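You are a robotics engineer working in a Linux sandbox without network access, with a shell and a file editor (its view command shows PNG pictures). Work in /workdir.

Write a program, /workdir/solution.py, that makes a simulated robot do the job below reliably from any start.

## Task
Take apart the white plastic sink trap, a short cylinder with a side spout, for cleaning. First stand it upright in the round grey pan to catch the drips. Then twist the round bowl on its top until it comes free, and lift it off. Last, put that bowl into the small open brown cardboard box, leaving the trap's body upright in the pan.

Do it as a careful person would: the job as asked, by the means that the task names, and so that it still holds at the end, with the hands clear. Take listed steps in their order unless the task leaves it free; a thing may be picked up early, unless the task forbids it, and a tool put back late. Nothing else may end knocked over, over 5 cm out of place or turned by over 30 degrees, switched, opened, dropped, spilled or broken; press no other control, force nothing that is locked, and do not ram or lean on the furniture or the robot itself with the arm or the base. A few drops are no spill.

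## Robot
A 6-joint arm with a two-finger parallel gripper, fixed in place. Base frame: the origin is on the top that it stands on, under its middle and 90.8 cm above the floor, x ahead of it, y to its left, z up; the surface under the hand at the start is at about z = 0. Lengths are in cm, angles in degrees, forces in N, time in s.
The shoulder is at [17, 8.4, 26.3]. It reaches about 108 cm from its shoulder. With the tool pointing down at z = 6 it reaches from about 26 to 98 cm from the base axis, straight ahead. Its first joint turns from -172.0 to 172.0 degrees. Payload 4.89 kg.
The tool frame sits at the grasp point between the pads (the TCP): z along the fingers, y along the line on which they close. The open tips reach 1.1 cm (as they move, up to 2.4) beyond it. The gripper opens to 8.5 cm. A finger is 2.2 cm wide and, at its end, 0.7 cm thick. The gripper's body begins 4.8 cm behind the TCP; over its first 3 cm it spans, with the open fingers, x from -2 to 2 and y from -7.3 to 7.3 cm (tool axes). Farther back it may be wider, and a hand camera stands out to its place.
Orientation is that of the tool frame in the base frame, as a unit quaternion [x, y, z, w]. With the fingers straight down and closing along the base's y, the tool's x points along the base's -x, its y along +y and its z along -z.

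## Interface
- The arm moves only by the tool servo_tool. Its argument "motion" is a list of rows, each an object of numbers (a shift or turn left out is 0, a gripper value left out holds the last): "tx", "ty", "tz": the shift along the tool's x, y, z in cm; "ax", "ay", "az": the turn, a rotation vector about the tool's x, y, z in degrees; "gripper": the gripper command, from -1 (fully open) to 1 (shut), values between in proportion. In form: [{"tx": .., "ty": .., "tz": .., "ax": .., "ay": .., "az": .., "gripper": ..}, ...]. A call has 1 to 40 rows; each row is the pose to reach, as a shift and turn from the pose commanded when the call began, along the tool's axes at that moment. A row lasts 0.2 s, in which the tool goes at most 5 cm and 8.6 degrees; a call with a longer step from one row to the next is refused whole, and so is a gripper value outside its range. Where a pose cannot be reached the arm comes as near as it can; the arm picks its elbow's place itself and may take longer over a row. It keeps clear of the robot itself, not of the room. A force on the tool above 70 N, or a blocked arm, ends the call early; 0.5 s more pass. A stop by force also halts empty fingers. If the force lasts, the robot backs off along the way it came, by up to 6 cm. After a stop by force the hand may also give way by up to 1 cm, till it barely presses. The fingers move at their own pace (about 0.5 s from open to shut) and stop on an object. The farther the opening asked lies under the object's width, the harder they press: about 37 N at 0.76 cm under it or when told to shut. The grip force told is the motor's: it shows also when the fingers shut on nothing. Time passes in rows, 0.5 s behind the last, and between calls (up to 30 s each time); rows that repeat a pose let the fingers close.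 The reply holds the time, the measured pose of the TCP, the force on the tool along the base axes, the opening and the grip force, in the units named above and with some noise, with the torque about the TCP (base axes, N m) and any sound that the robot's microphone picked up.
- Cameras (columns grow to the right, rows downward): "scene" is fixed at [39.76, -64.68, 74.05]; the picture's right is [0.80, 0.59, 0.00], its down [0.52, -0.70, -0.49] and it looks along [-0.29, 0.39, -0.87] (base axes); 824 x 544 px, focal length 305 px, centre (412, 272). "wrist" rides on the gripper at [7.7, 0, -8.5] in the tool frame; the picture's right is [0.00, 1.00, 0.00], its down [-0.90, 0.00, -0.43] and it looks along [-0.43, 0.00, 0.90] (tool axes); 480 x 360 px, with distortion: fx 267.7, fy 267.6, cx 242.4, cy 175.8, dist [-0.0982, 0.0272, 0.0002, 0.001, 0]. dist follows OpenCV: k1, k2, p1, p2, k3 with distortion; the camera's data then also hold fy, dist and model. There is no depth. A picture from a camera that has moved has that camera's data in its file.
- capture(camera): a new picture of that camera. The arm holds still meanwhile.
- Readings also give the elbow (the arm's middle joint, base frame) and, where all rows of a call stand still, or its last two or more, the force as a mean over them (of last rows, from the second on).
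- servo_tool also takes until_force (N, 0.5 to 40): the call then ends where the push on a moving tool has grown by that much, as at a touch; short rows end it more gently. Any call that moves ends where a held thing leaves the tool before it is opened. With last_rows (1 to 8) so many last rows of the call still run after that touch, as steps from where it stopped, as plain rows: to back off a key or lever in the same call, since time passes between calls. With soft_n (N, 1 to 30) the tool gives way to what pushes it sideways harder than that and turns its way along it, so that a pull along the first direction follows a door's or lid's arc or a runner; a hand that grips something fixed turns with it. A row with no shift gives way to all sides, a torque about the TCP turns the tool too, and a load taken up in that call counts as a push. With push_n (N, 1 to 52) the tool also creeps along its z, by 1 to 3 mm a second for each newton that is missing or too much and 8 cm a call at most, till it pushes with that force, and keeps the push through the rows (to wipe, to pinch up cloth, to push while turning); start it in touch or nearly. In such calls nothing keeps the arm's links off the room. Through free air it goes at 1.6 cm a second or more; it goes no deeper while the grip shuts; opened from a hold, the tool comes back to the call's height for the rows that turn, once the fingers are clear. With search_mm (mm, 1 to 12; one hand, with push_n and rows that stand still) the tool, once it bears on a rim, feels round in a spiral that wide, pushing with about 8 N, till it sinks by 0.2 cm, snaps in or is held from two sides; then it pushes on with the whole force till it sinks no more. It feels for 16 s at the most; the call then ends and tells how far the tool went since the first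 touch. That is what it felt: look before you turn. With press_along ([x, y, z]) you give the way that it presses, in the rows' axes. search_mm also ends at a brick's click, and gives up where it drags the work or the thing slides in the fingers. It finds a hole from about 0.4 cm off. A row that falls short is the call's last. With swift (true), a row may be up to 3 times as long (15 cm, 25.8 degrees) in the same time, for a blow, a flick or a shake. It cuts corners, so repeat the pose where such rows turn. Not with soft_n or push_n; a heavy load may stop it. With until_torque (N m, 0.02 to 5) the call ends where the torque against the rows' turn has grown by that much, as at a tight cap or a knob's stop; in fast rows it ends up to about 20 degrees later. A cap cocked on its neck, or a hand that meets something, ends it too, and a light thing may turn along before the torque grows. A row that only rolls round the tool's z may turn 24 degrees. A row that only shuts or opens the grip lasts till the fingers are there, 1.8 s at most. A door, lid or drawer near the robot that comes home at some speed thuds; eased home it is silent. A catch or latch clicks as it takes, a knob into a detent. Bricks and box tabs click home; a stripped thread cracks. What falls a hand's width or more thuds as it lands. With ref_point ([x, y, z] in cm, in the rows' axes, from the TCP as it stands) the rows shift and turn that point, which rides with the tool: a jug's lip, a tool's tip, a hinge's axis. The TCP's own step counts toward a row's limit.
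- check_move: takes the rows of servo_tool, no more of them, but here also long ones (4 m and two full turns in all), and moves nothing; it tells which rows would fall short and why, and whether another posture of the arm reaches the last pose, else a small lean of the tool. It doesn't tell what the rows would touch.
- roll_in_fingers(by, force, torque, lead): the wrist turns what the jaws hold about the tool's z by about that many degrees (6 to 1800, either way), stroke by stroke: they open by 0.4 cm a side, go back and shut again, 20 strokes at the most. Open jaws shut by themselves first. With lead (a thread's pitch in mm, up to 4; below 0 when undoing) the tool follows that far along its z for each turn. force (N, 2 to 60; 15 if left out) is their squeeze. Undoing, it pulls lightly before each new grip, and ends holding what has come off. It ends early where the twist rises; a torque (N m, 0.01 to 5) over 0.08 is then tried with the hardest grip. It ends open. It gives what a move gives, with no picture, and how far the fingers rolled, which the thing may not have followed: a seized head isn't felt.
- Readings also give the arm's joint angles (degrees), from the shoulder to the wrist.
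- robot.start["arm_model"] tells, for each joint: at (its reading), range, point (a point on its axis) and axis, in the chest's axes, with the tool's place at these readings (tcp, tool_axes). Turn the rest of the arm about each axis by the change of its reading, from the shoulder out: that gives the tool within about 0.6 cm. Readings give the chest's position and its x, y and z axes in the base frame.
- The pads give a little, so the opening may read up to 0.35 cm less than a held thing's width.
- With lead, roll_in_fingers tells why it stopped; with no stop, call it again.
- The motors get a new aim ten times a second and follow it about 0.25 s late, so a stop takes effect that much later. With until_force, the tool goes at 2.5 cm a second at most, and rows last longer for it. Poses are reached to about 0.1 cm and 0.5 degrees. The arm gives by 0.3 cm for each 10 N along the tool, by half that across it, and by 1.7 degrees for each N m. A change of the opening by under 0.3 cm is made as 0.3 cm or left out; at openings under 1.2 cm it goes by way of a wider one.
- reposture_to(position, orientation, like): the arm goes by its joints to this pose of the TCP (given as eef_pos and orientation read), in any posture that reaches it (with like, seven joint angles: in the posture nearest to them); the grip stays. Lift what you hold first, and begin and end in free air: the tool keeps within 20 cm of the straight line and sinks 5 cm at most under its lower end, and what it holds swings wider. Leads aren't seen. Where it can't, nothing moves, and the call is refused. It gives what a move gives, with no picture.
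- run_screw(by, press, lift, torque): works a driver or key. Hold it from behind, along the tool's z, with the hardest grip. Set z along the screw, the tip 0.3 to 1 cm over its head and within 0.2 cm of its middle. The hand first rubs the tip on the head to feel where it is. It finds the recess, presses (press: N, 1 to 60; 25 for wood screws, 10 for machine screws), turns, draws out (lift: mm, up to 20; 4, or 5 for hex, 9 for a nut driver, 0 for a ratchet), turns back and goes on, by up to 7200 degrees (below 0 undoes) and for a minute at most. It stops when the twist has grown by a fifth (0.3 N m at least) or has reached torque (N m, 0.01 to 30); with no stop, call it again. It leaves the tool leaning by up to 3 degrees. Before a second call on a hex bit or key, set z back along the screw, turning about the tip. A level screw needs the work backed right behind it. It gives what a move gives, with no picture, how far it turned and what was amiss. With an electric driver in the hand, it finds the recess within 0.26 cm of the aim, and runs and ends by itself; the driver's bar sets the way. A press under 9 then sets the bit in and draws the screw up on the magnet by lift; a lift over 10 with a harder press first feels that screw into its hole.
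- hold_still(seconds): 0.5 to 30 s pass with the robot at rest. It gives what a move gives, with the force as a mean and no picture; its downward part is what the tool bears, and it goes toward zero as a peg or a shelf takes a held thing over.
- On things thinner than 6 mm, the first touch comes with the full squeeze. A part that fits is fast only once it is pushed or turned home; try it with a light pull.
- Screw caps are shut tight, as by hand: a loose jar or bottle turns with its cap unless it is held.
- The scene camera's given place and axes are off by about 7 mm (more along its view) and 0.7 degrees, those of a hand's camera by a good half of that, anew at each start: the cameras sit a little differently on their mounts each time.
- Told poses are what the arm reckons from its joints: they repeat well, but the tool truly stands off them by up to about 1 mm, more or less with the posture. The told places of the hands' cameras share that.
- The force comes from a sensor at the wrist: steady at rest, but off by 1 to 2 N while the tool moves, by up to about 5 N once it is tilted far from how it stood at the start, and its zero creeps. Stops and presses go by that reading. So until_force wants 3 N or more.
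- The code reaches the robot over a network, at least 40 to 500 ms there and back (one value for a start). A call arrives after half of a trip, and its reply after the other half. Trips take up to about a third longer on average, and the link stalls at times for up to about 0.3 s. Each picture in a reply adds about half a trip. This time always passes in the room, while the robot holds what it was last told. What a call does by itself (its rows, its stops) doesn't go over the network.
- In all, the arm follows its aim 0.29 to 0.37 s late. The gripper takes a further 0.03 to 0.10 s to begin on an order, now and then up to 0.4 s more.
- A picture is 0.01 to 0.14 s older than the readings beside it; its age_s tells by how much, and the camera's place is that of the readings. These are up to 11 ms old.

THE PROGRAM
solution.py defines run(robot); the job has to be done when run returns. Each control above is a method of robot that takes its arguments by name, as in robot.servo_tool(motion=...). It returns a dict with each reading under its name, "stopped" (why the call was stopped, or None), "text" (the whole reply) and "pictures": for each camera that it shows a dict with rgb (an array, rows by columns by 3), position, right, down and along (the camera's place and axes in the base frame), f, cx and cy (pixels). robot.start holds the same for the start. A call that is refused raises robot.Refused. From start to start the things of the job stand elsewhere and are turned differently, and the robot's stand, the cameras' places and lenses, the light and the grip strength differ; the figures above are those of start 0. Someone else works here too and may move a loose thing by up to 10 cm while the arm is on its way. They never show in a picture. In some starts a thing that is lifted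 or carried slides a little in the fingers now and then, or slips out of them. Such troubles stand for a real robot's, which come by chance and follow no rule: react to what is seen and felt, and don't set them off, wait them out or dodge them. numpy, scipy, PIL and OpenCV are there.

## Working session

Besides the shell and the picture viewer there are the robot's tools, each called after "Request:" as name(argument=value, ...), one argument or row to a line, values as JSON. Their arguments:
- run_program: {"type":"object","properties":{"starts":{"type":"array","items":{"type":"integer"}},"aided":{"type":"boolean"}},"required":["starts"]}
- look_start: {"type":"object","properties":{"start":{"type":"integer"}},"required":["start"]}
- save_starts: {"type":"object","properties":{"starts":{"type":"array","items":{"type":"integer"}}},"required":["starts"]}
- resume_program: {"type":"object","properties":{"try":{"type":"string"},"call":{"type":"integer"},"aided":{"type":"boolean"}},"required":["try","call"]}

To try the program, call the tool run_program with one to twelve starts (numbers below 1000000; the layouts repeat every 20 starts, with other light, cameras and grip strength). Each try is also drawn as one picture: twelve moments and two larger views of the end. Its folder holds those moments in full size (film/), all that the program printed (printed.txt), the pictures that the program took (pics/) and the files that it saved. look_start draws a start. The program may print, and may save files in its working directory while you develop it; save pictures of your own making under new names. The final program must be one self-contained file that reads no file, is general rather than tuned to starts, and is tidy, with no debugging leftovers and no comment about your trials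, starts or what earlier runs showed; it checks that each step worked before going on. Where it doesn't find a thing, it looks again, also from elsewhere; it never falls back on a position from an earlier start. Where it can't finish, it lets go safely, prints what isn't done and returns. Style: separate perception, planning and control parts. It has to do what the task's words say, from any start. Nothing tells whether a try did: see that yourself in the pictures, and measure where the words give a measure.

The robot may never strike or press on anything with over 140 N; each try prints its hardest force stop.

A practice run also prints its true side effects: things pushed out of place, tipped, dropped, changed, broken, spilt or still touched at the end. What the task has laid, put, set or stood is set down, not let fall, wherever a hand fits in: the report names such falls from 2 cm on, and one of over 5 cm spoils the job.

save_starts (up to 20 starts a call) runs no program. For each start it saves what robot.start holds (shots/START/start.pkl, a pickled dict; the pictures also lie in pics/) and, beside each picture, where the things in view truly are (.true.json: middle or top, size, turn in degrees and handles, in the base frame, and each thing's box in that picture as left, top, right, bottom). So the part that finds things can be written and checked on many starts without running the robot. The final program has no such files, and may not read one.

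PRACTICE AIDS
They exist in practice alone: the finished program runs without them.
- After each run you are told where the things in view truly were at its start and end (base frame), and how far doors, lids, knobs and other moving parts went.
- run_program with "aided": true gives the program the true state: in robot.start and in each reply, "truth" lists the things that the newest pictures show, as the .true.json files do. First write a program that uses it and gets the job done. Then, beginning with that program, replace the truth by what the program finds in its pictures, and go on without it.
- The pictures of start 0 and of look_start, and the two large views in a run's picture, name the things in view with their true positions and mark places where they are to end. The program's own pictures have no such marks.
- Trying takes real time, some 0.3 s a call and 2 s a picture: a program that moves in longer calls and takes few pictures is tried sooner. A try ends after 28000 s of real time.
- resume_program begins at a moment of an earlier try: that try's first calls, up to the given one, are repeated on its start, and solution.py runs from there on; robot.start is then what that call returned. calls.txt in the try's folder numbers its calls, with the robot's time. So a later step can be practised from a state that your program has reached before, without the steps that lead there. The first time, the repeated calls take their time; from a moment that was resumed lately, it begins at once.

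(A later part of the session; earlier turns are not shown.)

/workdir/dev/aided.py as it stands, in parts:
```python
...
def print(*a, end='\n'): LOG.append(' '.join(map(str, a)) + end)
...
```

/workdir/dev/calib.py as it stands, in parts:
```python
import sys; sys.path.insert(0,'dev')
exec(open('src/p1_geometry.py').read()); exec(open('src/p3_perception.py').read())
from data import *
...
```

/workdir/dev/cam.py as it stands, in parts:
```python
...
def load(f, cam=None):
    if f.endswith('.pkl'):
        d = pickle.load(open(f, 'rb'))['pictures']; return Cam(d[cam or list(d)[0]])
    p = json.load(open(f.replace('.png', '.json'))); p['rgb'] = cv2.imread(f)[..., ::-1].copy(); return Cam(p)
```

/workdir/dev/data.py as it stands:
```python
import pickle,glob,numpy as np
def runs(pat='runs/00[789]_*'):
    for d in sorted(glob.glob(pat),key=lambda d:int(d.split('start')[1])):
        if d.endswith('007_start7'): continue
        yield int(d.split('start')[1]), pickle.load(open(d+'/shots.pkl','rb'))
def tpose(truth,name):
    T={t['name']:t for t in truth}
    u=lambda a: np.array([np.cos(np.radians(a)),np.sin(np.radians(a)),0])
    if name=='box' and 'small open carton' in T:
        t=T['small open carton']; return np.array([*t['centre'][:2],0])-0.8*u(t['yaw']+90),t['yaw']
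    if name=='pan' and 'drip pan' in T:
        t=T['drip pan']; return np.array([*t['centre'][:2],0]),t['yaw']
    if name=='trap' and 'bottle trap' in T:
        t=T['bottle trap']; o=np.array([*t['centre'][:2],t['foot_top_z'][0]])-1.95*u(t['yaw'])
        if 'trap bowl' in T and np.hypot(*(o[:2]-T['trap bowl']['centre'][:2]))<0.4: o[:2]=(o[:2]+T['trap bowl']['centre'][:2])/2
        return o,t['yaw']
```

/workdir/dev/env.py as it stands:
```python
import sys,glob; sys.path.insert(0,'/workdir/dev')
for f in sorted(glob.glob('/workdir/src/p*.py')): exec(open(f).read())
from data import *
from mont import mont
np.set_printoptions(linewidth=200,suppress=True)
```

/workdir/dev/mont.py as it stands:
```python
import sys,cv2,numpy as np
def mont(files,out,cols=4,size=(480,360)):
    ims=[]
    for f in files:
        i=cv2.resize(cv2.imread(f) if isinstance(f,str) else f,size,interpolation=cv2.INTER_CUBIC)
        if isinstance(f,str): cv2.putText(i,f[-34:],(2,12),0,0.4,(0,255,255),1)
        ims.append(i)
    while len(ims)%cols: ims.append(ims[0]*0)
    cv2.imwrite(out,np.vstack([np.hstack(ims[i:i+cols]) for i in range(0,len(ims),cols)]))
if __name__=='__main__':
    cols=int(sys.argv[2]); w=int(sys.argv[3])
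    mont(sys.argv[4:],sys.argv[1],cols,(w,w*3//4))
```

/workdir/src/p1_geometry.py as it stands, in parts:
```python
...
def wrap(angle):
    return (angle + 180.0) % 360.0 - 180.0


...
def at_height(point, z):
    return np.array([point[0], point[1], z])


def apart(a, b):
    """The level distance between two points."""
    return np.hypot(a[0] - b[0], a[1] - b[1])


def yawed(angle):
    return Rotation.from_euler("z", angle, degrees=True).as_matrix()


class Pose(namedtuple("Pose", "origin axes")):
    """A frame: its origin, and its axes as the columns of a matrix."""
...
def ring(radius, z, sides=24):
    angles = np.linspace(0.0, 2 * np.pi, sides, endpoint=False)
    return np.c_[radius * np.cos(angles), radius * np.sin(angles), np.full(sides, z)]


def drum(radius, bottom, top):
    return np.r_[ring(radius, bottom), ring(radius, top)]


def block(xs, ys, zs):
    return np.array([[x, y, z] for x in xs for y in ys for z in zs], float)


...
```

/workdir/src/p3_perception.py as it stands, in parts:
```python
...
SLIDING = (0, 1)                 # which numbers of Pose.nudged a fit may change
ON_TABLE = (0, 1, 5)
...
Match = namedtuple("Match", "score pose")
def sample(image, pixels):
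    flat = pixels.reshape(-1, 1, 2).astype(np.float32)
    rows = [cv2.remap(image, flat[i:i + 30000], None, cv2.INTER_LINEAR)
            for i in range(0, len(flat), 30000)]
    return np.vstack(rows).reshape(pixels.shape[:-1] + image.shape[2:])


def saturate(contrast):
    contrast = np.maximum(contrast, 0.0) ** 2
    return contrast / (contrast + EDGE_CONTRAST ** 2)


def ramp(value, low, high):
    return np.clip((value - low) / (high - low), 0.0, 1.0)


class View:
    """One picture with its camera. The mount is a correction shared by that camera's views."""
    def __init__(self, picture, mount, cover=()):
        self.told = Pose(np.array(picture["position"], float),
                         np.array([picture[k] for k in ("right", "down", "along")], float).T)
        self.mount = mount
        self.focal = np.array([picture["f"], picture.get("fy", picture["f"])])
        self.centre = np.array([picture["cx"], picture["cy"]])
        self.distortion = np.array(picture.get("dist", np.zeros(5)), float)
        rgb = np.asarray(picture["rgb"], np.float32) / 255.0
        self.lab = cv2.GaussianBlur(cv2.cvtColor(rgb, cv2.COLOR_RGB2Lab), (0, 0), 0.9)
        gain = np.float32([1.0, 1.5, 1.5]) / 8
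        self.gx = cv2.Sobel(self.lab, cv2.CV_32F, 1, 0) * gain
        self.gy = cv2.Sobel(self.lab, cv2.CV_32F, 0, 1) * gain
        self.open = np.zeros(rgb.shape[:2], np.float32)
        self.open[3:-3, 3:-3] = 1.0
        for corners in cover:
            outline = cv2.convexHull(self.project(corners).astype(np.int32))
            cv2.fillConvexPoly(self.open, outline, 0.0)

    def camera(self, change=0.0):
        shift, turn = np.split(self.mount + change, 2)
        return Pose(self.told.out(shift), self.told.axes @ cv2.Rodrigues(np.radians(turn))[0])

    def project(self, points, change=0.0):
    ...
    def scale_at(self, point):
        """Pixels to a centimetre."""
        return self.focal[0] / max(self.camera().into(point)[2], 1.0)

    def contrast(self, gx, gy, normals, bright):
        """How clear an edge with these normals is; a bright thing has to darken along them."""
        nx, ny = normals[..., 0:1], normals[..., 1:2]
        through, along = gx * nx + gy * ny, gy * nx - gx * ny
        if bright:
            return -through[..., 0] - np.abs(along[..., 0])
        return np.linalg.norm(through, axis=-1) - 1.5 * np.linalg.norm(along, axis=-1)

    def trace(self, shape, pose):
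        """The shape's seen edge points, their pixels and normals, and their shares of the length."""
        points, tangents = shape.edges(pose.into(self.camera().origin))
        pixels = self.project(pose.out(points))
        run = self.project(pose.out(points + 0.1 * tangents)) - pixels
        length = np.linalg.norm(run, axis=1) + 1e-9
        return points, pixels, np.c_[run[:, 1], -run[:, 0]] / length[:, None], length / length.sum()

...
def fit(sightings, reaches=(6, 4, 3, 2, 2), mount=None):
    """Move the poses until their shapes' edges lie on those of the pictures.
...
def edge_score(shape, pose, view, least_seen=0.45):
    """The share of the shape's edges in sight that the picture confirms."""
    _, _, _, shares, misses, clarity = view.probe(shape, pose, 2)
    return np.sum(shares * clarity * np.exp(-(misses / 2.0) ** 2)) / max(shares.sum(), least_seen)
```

```bash
cd /workdir && cat > src/p4_search.py <<'EOF'


# ---- Searching a picture ----------------------------------------------------------------

WORK_RANGE = (22.0, 102.0)       # distances from the base at which things are looked for
TILE, GRID = 8.0, 0.8


def is_white(inside, around, bench):
    chroma = np.linalg.norm(inside[..., 1:] - bench[1:], axis=-1)
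    return ramp(inside[..., 0] / (around[..., 0] + 1.0), 1.1, 1.3) * ramp(chroma, 18.0, 11.0)


def is_steel_grey(inside, around, bench):
    chroma = np.linalg.norm(inside[..., 1:] - bench[1:], axis=-1)
    return (ramp(around[..., 2] - inside[..., 2], -2.0, 1.0) * ramp(chroma, 16.0, 11.0)
            * ramp(inside[..., 0] / (around[..., 0] + 1.0), 0.55, 0.75))


def is_brown(inside, around, bench):
    warmth = (inside[..., 1:] - bench[1:]) @ [1.0, 0.5]
    return ramp(warmth, 1.0, 4.0) * ramp(inside[..., 0] / (around[..., 0] + 1.0), 1.1, 0.9)


def standing(step, z=0.0):
    """Ways to stand on a surface, as poses over the origin."""
    return [Pose(z * UP, yawed(yaw)) for yaw in np.arange(0.0, 360.0, step)]


# What to look for: the shape, its likely stances, what a fit may change, a colour test with the
# radius and height of a disc of that colour and the radius of a ring clear of the thing, and
# the score from which a close view is believed.
Sought = namedtuple("Sought", "name shape stances freedoms colour disc clear trust")

A_PAN = Sought("pan", PAN, standing(360.0), SLIDING, is_steel_grey, (6.8, PAN_HEIGHT), 12.0, 0.55)
A_BOX = Sought("box", BOX, standing(7.5), ON_TABLE, is_brown, (4.0, BOX_RIM), 14.0, 0.42)
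A_TRAP = Sought("trap", TRAP, standing(15.0), ON_TABLE, is_white, (2.4, 7.5), 9.0, 0.7)


def colour_score(sought, view, origins):
    """How well the colours at and around things with these origins suit what is sought."""
    radius, z = sought.disc
    means = []
    for pattern in (np.r_[ring(radius, z, 12), ring(radius / 2, z, 6)], ring(sought.clear, z / 2, 16)):
        pixels = view.project(origins[:, None] * [1, 1, 0] + pattern)
        weights = sample(view.open, pixels)[..., None]
        means.append(np.sum(sample(view.lab, pixels) * weights, 1) / (weights.sum(1) + 1e-6))
    return sought.colour(*means, view.bench)


def appraise(sought, pose, views):
    return np.mean([edge_score(sought.shape, pose, view) * colour_score(sought, view, pose.origin[None])[0]
                    for view in views])


def rough_matches(sought, view, around, radius):
    """The best place for each stance in each tile of the table top, by edge directions alone."""
    steps = np.arange(-TILE / 2, TILE / 2, GRID)
    shifts = block(steps, steps, [0.0])
    rungs = np.arange(-np.ceil(radius / TILE), np.ceil(radius / TILE) + 1) * TILE
    tiles = block(rungs, rungs, [0.0]) + at_height(around, 0.0)
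    distance = np.linalg.norm(tiles, axis=1)
    pixels = view.project(tiles + sought.disc[1] * UP)
    size = np.array(view.open.shape[::-1])
    tiles = tiles[(np.linalg.norm(tiles - at_height(around, 0.0), axis=1) < radius + TILE / 2)
                  & (distance > WORK_RANGE[0]) & (distance < WORK_RANGE[1])
                  & np.all((pixels > -0.1 * size) & (pixels < 1.1 * size), axis=1)]
    matches = []
    for tile in tiles:
        colour = colour_score(sought, view, tile + shifts)
        likely = shifts[colour > 0.4]
        if not len(likely):
            continue
        slack = int(np.clip(round(0.55 * GRID * view.scale_at(tile + 5 * UP)), 1, 6))
        maps = view.edge_maps(sought.shape.outline_only, slack)
        for stance in sought.stances:
            pose = Pose(tile + stance.origin, stance.axes)
            points, _, normals, shares = view.trace(sought.shape, pose)
            picked = np.searchsorted(np.cumsum(shares), np.linspace(0.005, 0.995, 64))
            turn = np.arctan2(normals[picked, 1], normals[picked, 0]) / (2 * np.pi)
            spots = view.project(pose.out(points[picked]) + likely[:, None])
            u, v = np.moveaxis(np.clip(spots.round().astype(int), 0, size - 1), -1, 0)
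            seen = view.open[v, u]
            found = maps[np.round(turn * len(maps)).astype(int) % len(maps), v, u] * seen
            scores = colour[colour > 0.4] * found.sum(1) / np.maximum(seen.sum(1), 40)
            matches.append(Match(scores.max(), Pose(pose.origin + likely[scores.argmax()], pose.axes)))
    return matches


def distinct(matches, count, gap, angle):
    """The best matches that differ from each other in place or in turn."""
    kept = []
    for match in sorted(matches, key=lambda m: -m.score):
        if len(kept) < count and all(
                apart(match.pose.origin, other.pose.origin) > gap
                or np.trace(match.pose.axes.T @ other.pose.axes) < 1 + 2 * np.cos(np.radians(angle))
                for other in kept):
            kept.append(match)
    return kept


def search(sought, views, around=np.zeros(3), radius=WORK_RANGE[1], guess=None):
    """Matches for the sought thing near a place, best first, judged on all the views together."""
    rough = [match for view in views for match in distinct(rough_matches(sought, view, around, radius), 8, 2.0, 25.0)]
    seeds = [match.pose for match in rough] + ([] if guess is None else [guess])
    poses = [fit([(sought.shape, seed, sought.freedoms, views)])[0] for seed in seeds]
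    return distinct([Match(appraise(sought, pose, views), pose) for pose in poses], 4, 4.0, 180.0)
EOF
python3 - <<'EOF'
s=open('src/p3_perception.py').read()
s=s.replace("""            cv2.fillConvexPoly(self.open, outline, 0.0)
""","""            cv2.fillConvexPoly(self.open, outline, 0.0)
        colours = self.lab[self.open > 0][::7]
        greyest = np.argsort(np.hypot(colours[:, 1], colours[:, 2]))[:len(colours) // 3]
        self.bench = np.median(colours[greyest], axis=0)
        self.maps = {}
""")
s=s.replace("""    def trace(self, shape, pose):""",'''    def edge_maps(self, bright, slack):
        """For 16 directions of the normal, how clear an edge lies within slack pixels."""
        if (bright, slack) not in self.maps:
            disc = cv2.getStructuringElement(cv2.MORPH_ELLIPSE, (2 * slack + 1, 2 * slack + 1))
            normals = np.float32(ring(1.0, 0.0, 16)[:16 if bright else 8, :2])
            maps = [cv2.dilate(saturate(self.contrast(self.gx, self.gy, normal, bright)), disc)
                    for normal in normals]
            self.maps[bright, slack] = np.float16(maps if bright else 2 * maps)
        return self.maps[bright, slack]

    def trace(self, shape, pose):''')
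open('src/p3_perception.py','w').write(s)
EOF
cat >> dev/env.py <<'EOF'
def cover0(pos,quat,width,held=None):
    T=Pose(np.array(pos,float),Rotation.from_quat(quat).as_matrix()); w=width/2; tip=1.1+1.3*np.sqrt(max(0,1-width/8.55))
    C=[np.r_[block((-1.5,1.5),(s*(w-0.4),s*(w+1.3)),[tip+0.4]),block((-2.0,2.0),(s*(w-0.4),s*(w+3)),[-2.0]),block((-2.4,2.4),(0,s*8),[-5.0])] for s in(-1,1)]
    C+=[np.r_[block((-1.5,1.5),(s*(w-0.4),s*(w+1.3)),[tip+0.4]),block((-2.0,2.0),(s*(w-0.4),s*(w+3)),[-2.0])] for s in(-1,1)]
    C=C[2:]+[np.r_[block((-2.2,2.2),(s*(w-0.6),s*(w+3)),[-2.0]),block((-2.4,2.4),(s*0.5,s*8),[-5.0])] for s in(-1,1)]
    if held is not None: C.append(drum(4.0,-3.2,held))
    return [T.out(c) for c in C]
def mkview(s,m,held=None):
    return View(s['pic'],m,cover0(s['pos'],s['quat'],s['width'],held) if s['cam']=='wrist' else ())
def draw(v,rgb,items,k=1):
    im=cv2.resize(np.ascontiguousarray(rgb[...,::-1]),None,fx=k,fy=k,interpolation=cv2.INTER_CUBIC)
    cs,_=cv2.findContours((v.open<.5).astype(np.uint8),cv2.RETR_LIST,cv2.CHAIN_APPROX_SIMPLE); cv2.drawContours(im,[c*k for c in cs],-1,(0,0,255),1)
    for sh,p in items:
        for q in v.trace(sh,p)[1]: cv2.circle(im,tuple(np.round((q+.5)*k-.5).astype(int)),1,(0,255,0),-1)
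    return im
EOF
cat > dev/t2.py <<'EOF'
exec(open('dev/env.py').read())
import time
ST=[int(x) for x in sys.argv[1:]]
for st,S in runs():
    if st not in ST: continue
    s0=pickle.load(open(f'shots/{st}/start.pkl','rb'))
    V={'sc0':View(s0['pictures']['scene'],np.zeros(6)),'sur':mkview(S[0],np.zeros(6))}
    out=f'{st:2d}'
    for n,so in(('box',A_BOX),('pan',A_PAN),('trap',A_TRAP)):
        ss=[s for s in S if s['tag']==n]; o,yaw=tpose(ss[0]['truth'],n); V['close']=mkview(ss[1],np.zeros(6))
        out+=f'\n   {n:4s}'
        for k,v in V.items():
            t=time.time(); M=search(so,[v]) if k!='close' else search(so,[v],o+[3,-4,0],14)
            ok=[apart(m.pose.origin,o)<3 for m in M]
            tr=[m for m,x in zip(M,ok) if x]; fa=[m.score for m,x in zip(M,ok) if not x]
            out+=f" | {k} "+(f"{tr[0].score:.2f} e{apart(tr[0].pose.origin,o):.1f} y{wrap(tr[0].pose.yaw-yaw) if n!='pan' else 0:4.0f}" if tr else 'none           ')+f" F{max(fa+[0]):.2f} {time.time()-t:.1f}s"
    print(out,flush=True)
EOF
export OMP_NUM_THREADS=1; (python3 dev/t2.py 0 1 2 3 4 5 6 7 8 9 > /tmp/a.txt &  python3 dev/t2.py 10 11 12 13 14 15 16 17 18 19 > /tmp/b.txt; wait); cat /tmp/a.txt /tmp/b.txt
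```

```text
 0
   box  | sc0 0.76 e0.5 y  -0 F0.40 22.5s | sur 0.62 e0.3 y  -0 F0.27 3.0s | close 0.52 e0.4 y   2 F0.21 0.6s
   pan  | sc0 0.75 e0.5 y   0 F0.48 0.5s | sur 0.60 e0.2 y   0 F0.31 0.2s | close 0.79 e0.2 y   0 F0.16 0.3s
   trap | sc0 0.94 e0.3 y  -1 F0.00 2.0s | sur 0.84 e0.4 y -13 F0.00 0.6s | close 0.93 e0.3 y   0 F0.00 0.2s
 1
   box  | sc0 0.63 e0.4 y  -0 F0.49 7.0s | sur 0.69 e0.5 y   0 F0.21 2.5s | close 0.56 e0.3 y   0 F0.21 0.6s
   pan  | sc0 0.78 e0.6 y   0 F0.28 0.2s | sur 0.31 e1.0 y   0 F0.25 0.2s | close 0.50 e0.8 y   0 F0.16 0.3s
   trap | sc0 0.91 e0.7 y  -1 F0.00 1.1s | sur 0.93 e0.5 y-135 F0.00 0.5s | close 0.75 e0.5 y   0 F0.00 0.2s
 2
   box  | sc0 0.44 e1.9 y   2 F0.58 16.6s | sur 0.48 e0.5 y  -1 F0.43 3.0s | close 0.72 e0.6 y  -0 F0.26 0.8s
   pan  | sc0 0.55 e2.9 y   0 F0.36 0.5s | sur 0.72 e0.8 y   0 F0.35 0.1s | close 0.87 e0.6 y   0 F0.14 0.3s
   trap | sc0 0.78 e1.9 y  -0 F0.00 2.5s | sur 0.92 e0.9 y -15 F0.00 0.4s | close 0.94 e0.7 y  -0 F0.00 0.2s
 3
   box  | sc0 0.63 e1.0 y   0 F0.54 7.6s | sur 0.60 e0.8 y  -0 F0.33 3.0s | close 0.55 e0.6 y   1 F0.19 0.7s
   pan  | sc0 0.69 e0.5 y   0 F0.31 0.2s | sur 0.73 e1.2 y   0 F0.20 0.2s | close 0.72 e0.5 y   0 F0.13 0.3s
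   trap | sc0 0.86 e0.6 y  -1 F0.00 1.7s | sur 0.82 e0.8 y -15 F0.23 0.4s | close 0.92 e0.6 y   0 F0.00 0.2s
 4
   box  | sc0 0.57 e0.2 y   1 F0.20 5.7s | sur none            F0.07 1.1s | close none            F0.13 0.2s
   pan  | sc0 0.59 e0.2 y   0 F0.36 0.2s | sur none            F0.18 0.2s | close 0.91 e0.3 y   0 F0.14 0.3s
   trap | sc0 0.87 e0.5 y  -1 F0.00 0.8s | sur 0.00 e0.2 y -30 F0.10 0.4s | close 0.59 e0.3 y  -0 F0.00 0.2s
 5
   box  | sc0 0.49 e2.0 y  -2 F0.39 7.6s | sur 0.67 e0.3 y   0 F0.44 2.7s | close 0.62 e0.3 y   0 F0.22 1.0s
   pan  | sc0 0.51 e1.9 y   0 F0.29 0.3s | sur 0.74 e0.7 y   0 F0.32 0.2s | close 0.92 e0.4 y   0 F0.14 0.3s
   trap | sc0 0.76 e0.9 y  -1 F0.00 1.5s | sur none            F0.24 0.5s | close 0.96 e0.3 y   0 F0.00 0.2s
 6
   box  | sc0 0.64 e0.8 y   1 F0.54 19.3s | sur 0.73 e0.2 y  -0 F0.33 2.8s | close 0.67 e0.3 y  -0 F0.26 0.8s
   pan  | sc0 0.71 e1.0 y   0 F0.37 0.6s | sur 0.74 e0.2 y   0 F0.31 0.2s | close 0.92 e0.4 y   0 F0.15 0.3s
   trap | sc0 0.89 e0.5 y  -0 F0.40 3.3s | sur 0.91 e0.5 y -15 F0.00 0.6s | close 0.95 e0.3 y   0 F0.00 0.2s
 7
   box  | sc0 0.40 e1.0 y   1 F0.34 5.9s | sur none            F0.27 2.5s | close 0.51 e0.2 y   1 F0.26 0.8s
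   pan  | sc0 0.47 e1.1 y   0 F0.40 0.3s | sur 0.63 e0.4 y   0 F0.26 0.2s | close 0.60 e0.1 y   0 F0.12 0.3s
   trap | sc0 0.84 e2.2 y   3 F0.00 2.2s | sur none            F0.28 0.4s | close 0.88 e0.2 y  -0 F0.00 0.2s
 8
   box  | sc0 0.66 e0.6 y   0 F0.36 7.8s | sur 0.66 e0.3 y   0 F0.38 2.8s | close 0.62 e0.2 y   0 F0.23 1.1s
   pan  | sc0 0.73 e0.4 y   0 F0.25 0.2s | sur 0.78 e0.6 y   0 F0.29 0.2s | close 0.78 e0.2 y   0 F0.13 0.3s
   trap | sc0 0.96 e0.6 y  -1 F0.40 1.1s | sur none            F0.29 0.5s | close 0.94 e0.2 y   0 F0.00 0.2s
 9
   box  | sc0 0.61 e0.6 y  -1 F0.52 21.4s | sur 0.62 e0.3 y  -1 F0.40 4.6s | close 0.64 e0.3 y  -0 F0.31 0.9s
   pan  | sc0 0.66 e0.7 y   0 F0.40 0.5s | sur 0.66 e0.3 y   0 F0.28 0.2s | close 0.78 e0.2 y   0 F0.14 0.3s
   trap | sc0 0.84 e1.1 y  -0 F0.47 2.2s | sur none            F0.25 0.5s | close 0.91 e0.3 y   0 F0.00 0.2s
10
   box  | sc0 0.58 e2.7 y   1 F0.45 18.5s | sur 0.61 e0.8 y  -0 F0.17 2.3s | close 0.59 e0.4 y  -0 F0.20 0.9s
   pan  | sc0 0.50 e1.7 y   0 F0.34 0.5s | sur 0.81 e0.5 y   0 F0.30 0.1s | close 0.87 e0.4 y   0 F0.14 0.3s
   trap | sc0 0.87 e1.7 y  -1 F0.00 2.8s | sur none            F0.29 0.5s | close 0.92 e0.3 y  -0 F0.00 0.2s
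11
   box  | sc0 0.63 e1.4 y  -0 F0.45 9.0s | sur 0.58 e0.4 y   1 F0.18 3.0s | close 0.58 e0.5 y   1 F0.00 0.9s
   pan  | sc0 0.85 e1.8 y   0 F0.35 0.4s | sur 0.81 e0.9 y   0 F0.22 0.2s | close 0.82 e0.5 y   0 F0.14 0.3s
   trap | sc0 0.95 e1.9 y  -1 F0.00 1.9s | sur none            F0.36 0.4s | close 0.93 e0.4 y   0 F0.00 0.2s
12
   box  | sc0 0.69 e0.4 y  -0 F0.52 16.8s | sur 0.72 e0.6 y   1 F0.29 2.9s | close 0.61 e0.6 y  -0 F0.25 0.9s
   pan  | sc0 0.74 e0.7 y   0 F0.45 0.4s | sur 0.63 e0.5 y   0 F0.31 0.2s | close 0.58 e0.3 y   0 F0.14 0.3s
   trap | sc0 0.92 e0.6 y  -1 F0.43 1.8s | sur 0.93 e0.7 y -16 F0.00 0.5s | close 0.85 e0.5 y   0 F0.00 0.2s
13
   box  | sc0 0.59 e1.2 y   2 F0.44 6.1s | sur 0.63 e0.2 y   1 F0.27 5.1s | close 0.62 e0.4 y   0 F0.32 1.0s
   pan  | sc0 0.72 e1.1 y   0 F0.33 0.2s | sur 0.72 e0.1 y   0 F0.23 0.2s | close 0.89 e0.3 y   0 F0.14 0.3s
   trap | sc0 0.95 e1.1 y  -0 F0.00 1.1s | sur none            F0.41 0.5s | close 0.95 e0.3 y   0 F0.00 0.2s
14
   box  | sc0 0.59 e1.4 y   2 F0.30 8.1s | sur 0.62 e0.7 y  -0 F0.33 2.7s | close 0.50 e0.4 y   1 F0.29 0.9s
   pan  | sc0 0.65 e0.9 y   0 F0.37 0.3s | sur 0.81 e0.4 y   0 F0.28 0.2s | close 0.88 e0.5 y   0 F0.15 0.3s
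   trap | sc0 0.87 e0.5 y   0 F0.00 2.1s | sur none            F0.30 0.5s | close 0.93 e0.4 y  -0 F0.00 0.2s
15
   box  | sc0 0.62 e0.8 y   0 F0.44 12.6s | sur 0.64 e0.5 y   1 F0.39 2.6s | close 0.57 e0.3 y   1 F0.18 1.0s
   pan  | sc0 0.69 e0.7 y   0 F0.35 0.4s | sur 0.67 e0.5 y   0 F0.30 0.2s | close 0.68 e0.2 y   0 F0.14 0.3s
   trap | sc0 0.92 e0.5 y  -1 F0.00 2.1s | sur none            F0.27 0.5s | close 0.91 e0.3 y  -0 F0.00 0.2s
16
   box  | sc0 0.61 e1.7 y   0 F0.28 5.6s | sur 0.62 e0.1 y   0 F0.28 3.2s | close 0.68 e0.1 y  -0 F0.18 0.6s
   pan  | sc0 0.79 e1.3 y   0 F0.34 0.2s | sur 0.71 e0.4 y   0 F0.19 0.2s | close 0.73 e0.0 y   0 F0.12 0.3s
   trap | sc0 0.97 e1.2 y  -0 F0.00 0.8s | sur 0.74 e0.6 y -31 F0.31 0.4s | close 0.93 e0.1 y   0 F0.00 0.2s
17
   box  | sc0 0.61 e1.3 y  -0 F0.43 6.4s | sur 0.68 e0.1 y  -0 F0.19 2.9s | close 0.65 e0.3 y   0 F0.32 0.8s
   pan  | sc0 0.71 e0.9 y   0 F0.31 0.3s | sur 0.75 e0.5 y   0 F0.35 0.1s | close 0.82 e0.3 y   0 F0.14 0.3s
   trap | sc0 0.97 e1.1 y  -1 F0.00 1.6s | sur 0.86 e0.4 y -14 F0.00 0.5s | close 0.93 e0.3 y   0 F0.00 0.2s
18
   box  | sc0 0.71 e0.5 y  -0 F0.28 12.7s | sur 0.69 e0.7 y  -0 F0.37 5.0s | close 0.65 e0.6 y  -0 F0.15 0.8s
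   pan  | sc0 0.79 e0.8 y   0 F0.39 0.4s | sur 0.79 e1.0 y   0 F0.23 0.2s | close 0.91 e0.6 y   0 F0.12 0.3s
   trap | sc0 0.92 e0.7 y  -1 F0.00 1.8s | sur 0.00 e0.7 y -15 F0.35 0.5s | close 0.96 e0.5 y  -0 F0.00 0.2s
19
   box  | sc0 0.69 e1.6 y   0 F0.50 9.1s | sur none            F0.31 3.0s | close 0.41 e0.3 y  -4 F0.21 0.8s
   pan  | sc0 0.54 e2.1 y   0 F0.42 0.4s | sur 0.82 e1.2 y   0 F0.22 0.2s | close 0.90 e0.6 y   0 F0.15 0.2s
   trap | sc0 none            F0.92 2.3s | sur none            F0.33 0.4s | close 0.96 e0.7 y  -0 F0.00 0.2s
```

```bash
cd /workdir && ls && ls src dev runs && wc -l src/*.py dev/*.py && cat src/p1_geometry.py src/p2_things.py
```

```text
dev
pics
runs
shots
solution.py
src
start0
dev:
aided.py
base.py
calib.py
cam.py
data.py
env.py
lib.py
mont.py
shapes0.py
t1.py
t2.py

runs:
002_start0
003_start0
004_start0
005_start0
006_start0
007_start0
007_start1
007_start7
008_start10
008_start2
008_start3
008_start4
008_start5
008_start6
008_start7
008_start8
008_start9
009_start11
009_start12
009_start13
009_start14
009_start15
009_start16
009_start17
009_start18
009_start19
010_start16

src:
p1_geometry.py
p2_things.py
p3_perception.py
p4_search.py
  140 src/p1_geometry.py
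   38 src/p2_things.py
  158 src/p3_perception.py
  107 src/p4_search.py
  140 dev/aided.py
   45 dev/base.py
   39 dev/calib.py
   20 dev/cam.py
   16 dev/data.py
   20 dev/env.py
   57 dev/lib.py
   12 dev/mont.py
   11 dev/shapes0.py
   10 dev/t1.py
   17 dev/t2.py
  830 total
"""Take a sink trap apart: stand it in the pan, unscrew its bowl, put the bowl in the box.

Lengths are in cm, angles in degrees, forces in N and torques in N m, all in the base frame
unless a name says otherwise.
"""
from collections import namedtuple

import cv2
import numpy as np
from scipy.spatial import ConvexHull
from scipy.spatial.transform import Rotation

# ======================================================================================
# Geometry
# ======================================================================================

UP = np.array([0.0, 0.0, 1.0])


def wrap(angle):
    return (angle + 180.0) % 360.0 - 180.0


def toward(heading):
    """The level unit vector of a heading."""
    return np.array([np.cos(np.radians(heading)), np.sin(np.radians(heading)), 0.0])


def heading_of(vector):
    return np.degrees(np.arctan2(vector[1], vector[0]))


def at_height(point, z):
    return np.array([point[0], point[1], z])


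def apart(a, b):
    """The level distance between two points."""
    return np.hypot(a[0] - b[0], a[1] - b[1])


def yawed(angle):
    return Rotation.from_euler("z", angle, degrees=True).as_matrix()


class Pose(namedtuple("Pose", "origin axes")):
    """A frame: its origin, and its axes as the columns of a matrix."""

    def out(self, points):
        return np.asarray(points, float) @ self.axes.T + self.origin

    def into(self, points):
        return (np.asarray(points, float) - self.origin) @ self.axes

    def nudged(self, step):
        """Shifted by step[:3] and turned about its origin by the rotation vector step[3:]."""
        return Pose(self.origin + step[:3], cv2.Rodrigues(np.radians(step[3:]))[0] @ self.axes)

    @property
    def yaw(self):
        return heading_of(self.axes[:, 0])

    @property
    def tilt(self):
        return np.degrees(np.arccos(np.clip(self.axes[2, 2], -1.0, 1.0)))


def ring(radius, z, sides=24):
    angles = np.linspace(0.0, 2 * np.pi, sides, endpoint=False)
    return np.c_[radius * np.cos(angles), radius * np.sin(angles), np.full(sides, z)]


def drum(radius, bottom, top):
    return np.r_[ring(radius, bottom), ring(radius, top)]


def block(xs, ys, zs):
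    return np.array([[x, y, z] for x in xs for y in ys for z in zs], float)


def sheet(corners, thickness):
    return np.r_[np.array(corners, float), np.add(corners, thickness)]


class Shape:
    """A rigid thing as a union of convex parts, which can tell the edges that an eye sees."""

    def __init__(self, parts, outline_only, spacing=0.9):
        self.parts = parts
        self.outline_only = outline_only
        self.corners = np.vstack(parts)
        self.middle = (self.corners.min(0) + self.corners.max(0)) / 2
        self.planes, samples = [], []
        for part in parts:
            hull = ConvexHull(part)
            self.planes.append(np.unique(hull.equations.round(6), axis=0))
            for face, neighbours in enumerate(hull.neighbors):
                for k, other in enumerate(neighbours):
                    left, right = hull.equations[face, :3], hull.equations[other, :3]
                    if other < face or left @ right > 0.9999:
                        continue
                    a, b = part[np.delete(hull.simplices[face], k)]
                    length = np.linalg.norm(b - a)
                    count = int(np.ceil(length / spacing))
                    samples += [np.r_[a + (b - a) * (i + 0.5) / count, (b - a) / length, left, right]
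                                for i in range(count) if length > 0.4]
        self.points, self.tangents, self.left, self.right = np.split(np.array(samples), 4, axis=1)
        self.sharp = np.sum(self.left * self.right, axis=1) < 0.6

    def blocks(self, eye, points, farthest):
        """Which rays from the eye to the points meet a part within that share of their length."""
        hit = np.zeros(len(points), bool)
        for planes in self.planes:
            height = planes[:, :3] @ eye + planes[:, 3]
            slope = (points - eye) @ planes[:, :3].T + 1e-12
            crossing = -height / slope
            enter = np.where(slope < 0, crossing, 0.0).max(1)
            leave = np.where(slope > 0, crossing, np.inf).min(1)
            hit |= (enter < leave) & (enter < farthest)
        return hit

    def edges(self, eye):
        """Points and tangents of the edges seen from the eye, all in the shape's own frame.

        On the outline, the tangents run clockwise as the eye sees them.
        """
        sight = eye - self.points
        left, right = np.sum(self.left * sight, 1) > 0, np.sum(self.right * sight, 1) > 0
        keep = left != right
        if not self.outline_only:
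            keep |= left & right & self.sharp
        points, tangents = self.points[keep], self.tangents[keep]
        outward = np.cross(sight[keep], tangents)
        sense = np.sign(np.sum(outward * (self.left + self.right)[keep], 1))[:, None]
        if self.outline_only:
            outward *= sense / np.linalg.norm(outward, axis=1, keepdims=True)
            hidden = self.blocks(eye, points + 0.12 * outward, np.inf)
        else:
            hidden = self.blocks(eye, points + 0.03 * (self.left + self.right)[keep], 1.0)
        return points[~hidden], (tangents * sense)[~hidden]


# ======================================================================================
# The things of the job
# ======================================================================================

BOWL_RADIUS, BOWL_HEIGHT = 3.41, 4.5
TRAP_HEIGHT, NECK_HEIGHT = 10.0, 7.0
PAN_RADIUS, PAN_HEIGHT, PAN_FLOOR = 7.9, 5.1, 0.4
BOX_HALF_WIDTH, BOX_HALF_LENGTH, BOX_RIM, BOX_TOP = 4.65, 7.35, 8.7, 13.3


def body_parts():
    """Flange, barrel and spout. The origin is under the axis, and the spout points along x."""
    spout = drum(1.77, 0.0, 7.4)[:, ::-1] + 3.27 * UP
    return [drum(3.5, 0.0, 0.8), drum(2.8, 0.0, NECK_HEIGHT), spout]


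def box_parts():
    """Walls, floor, a long flap that leans in over the +x wall and a torn one on the +y end."""
    x, y, rim, card = BOX_HALF_WIDTH, BOX_HALF_LENGTH, BOX_RIM, 0.25
    parts = [block((-x, x), (-y, y), (0.0, 0.4))]
    for side in (-1, 1):
        parts.append(block((side * x, side * (x - card)), (-y, y), (0.0, rim)))
        parts.append(block((-x, x), (side * y, side * (y - card)), (0.0, rim)))
    parts.append(sheet([(x, -6.9, rim), (x, 6.9, rim), (3.68, 6.9, 12.6), (3.68, -6.9, 12.6)],
                       (-card, 0.0, -0.06)))
    for piece in ([(-4.5, rim), (0.1, rim), (0.1, 13.0), (-4.5, 13.0)],
                  [(0.1, rim), (4.5, rim), (4.5, 10.6), (0.1, 11.4)]):
        parts.append(sheet([(u, y + 0.35 * (z - rim), z) for u, z in piece], (0.0, -card, 0.08)))
    return parts


BODY = Shape(body_parts(), outline_only=True)
TRAP = Shape(body_parts() + [drum(BOWL_RADIUS, TRAP_HEIGHT - BOWL_HEIGHT, TRAP_HEIGHT)], outline_only=True)
BOWL = Shape([drum(BOWL_RADIUS, -BOWL_HEIGHT / 2, BOWL_HEIGHT / 2)], outline_only=True)
PAN = Shape([np.r_[ring(6.6, 0.0), ring(PAN_RADIUS, PAN_HEIGHT)]], outline_only=False)
BOX = Shape(box_parts(), outline_only=False)
```

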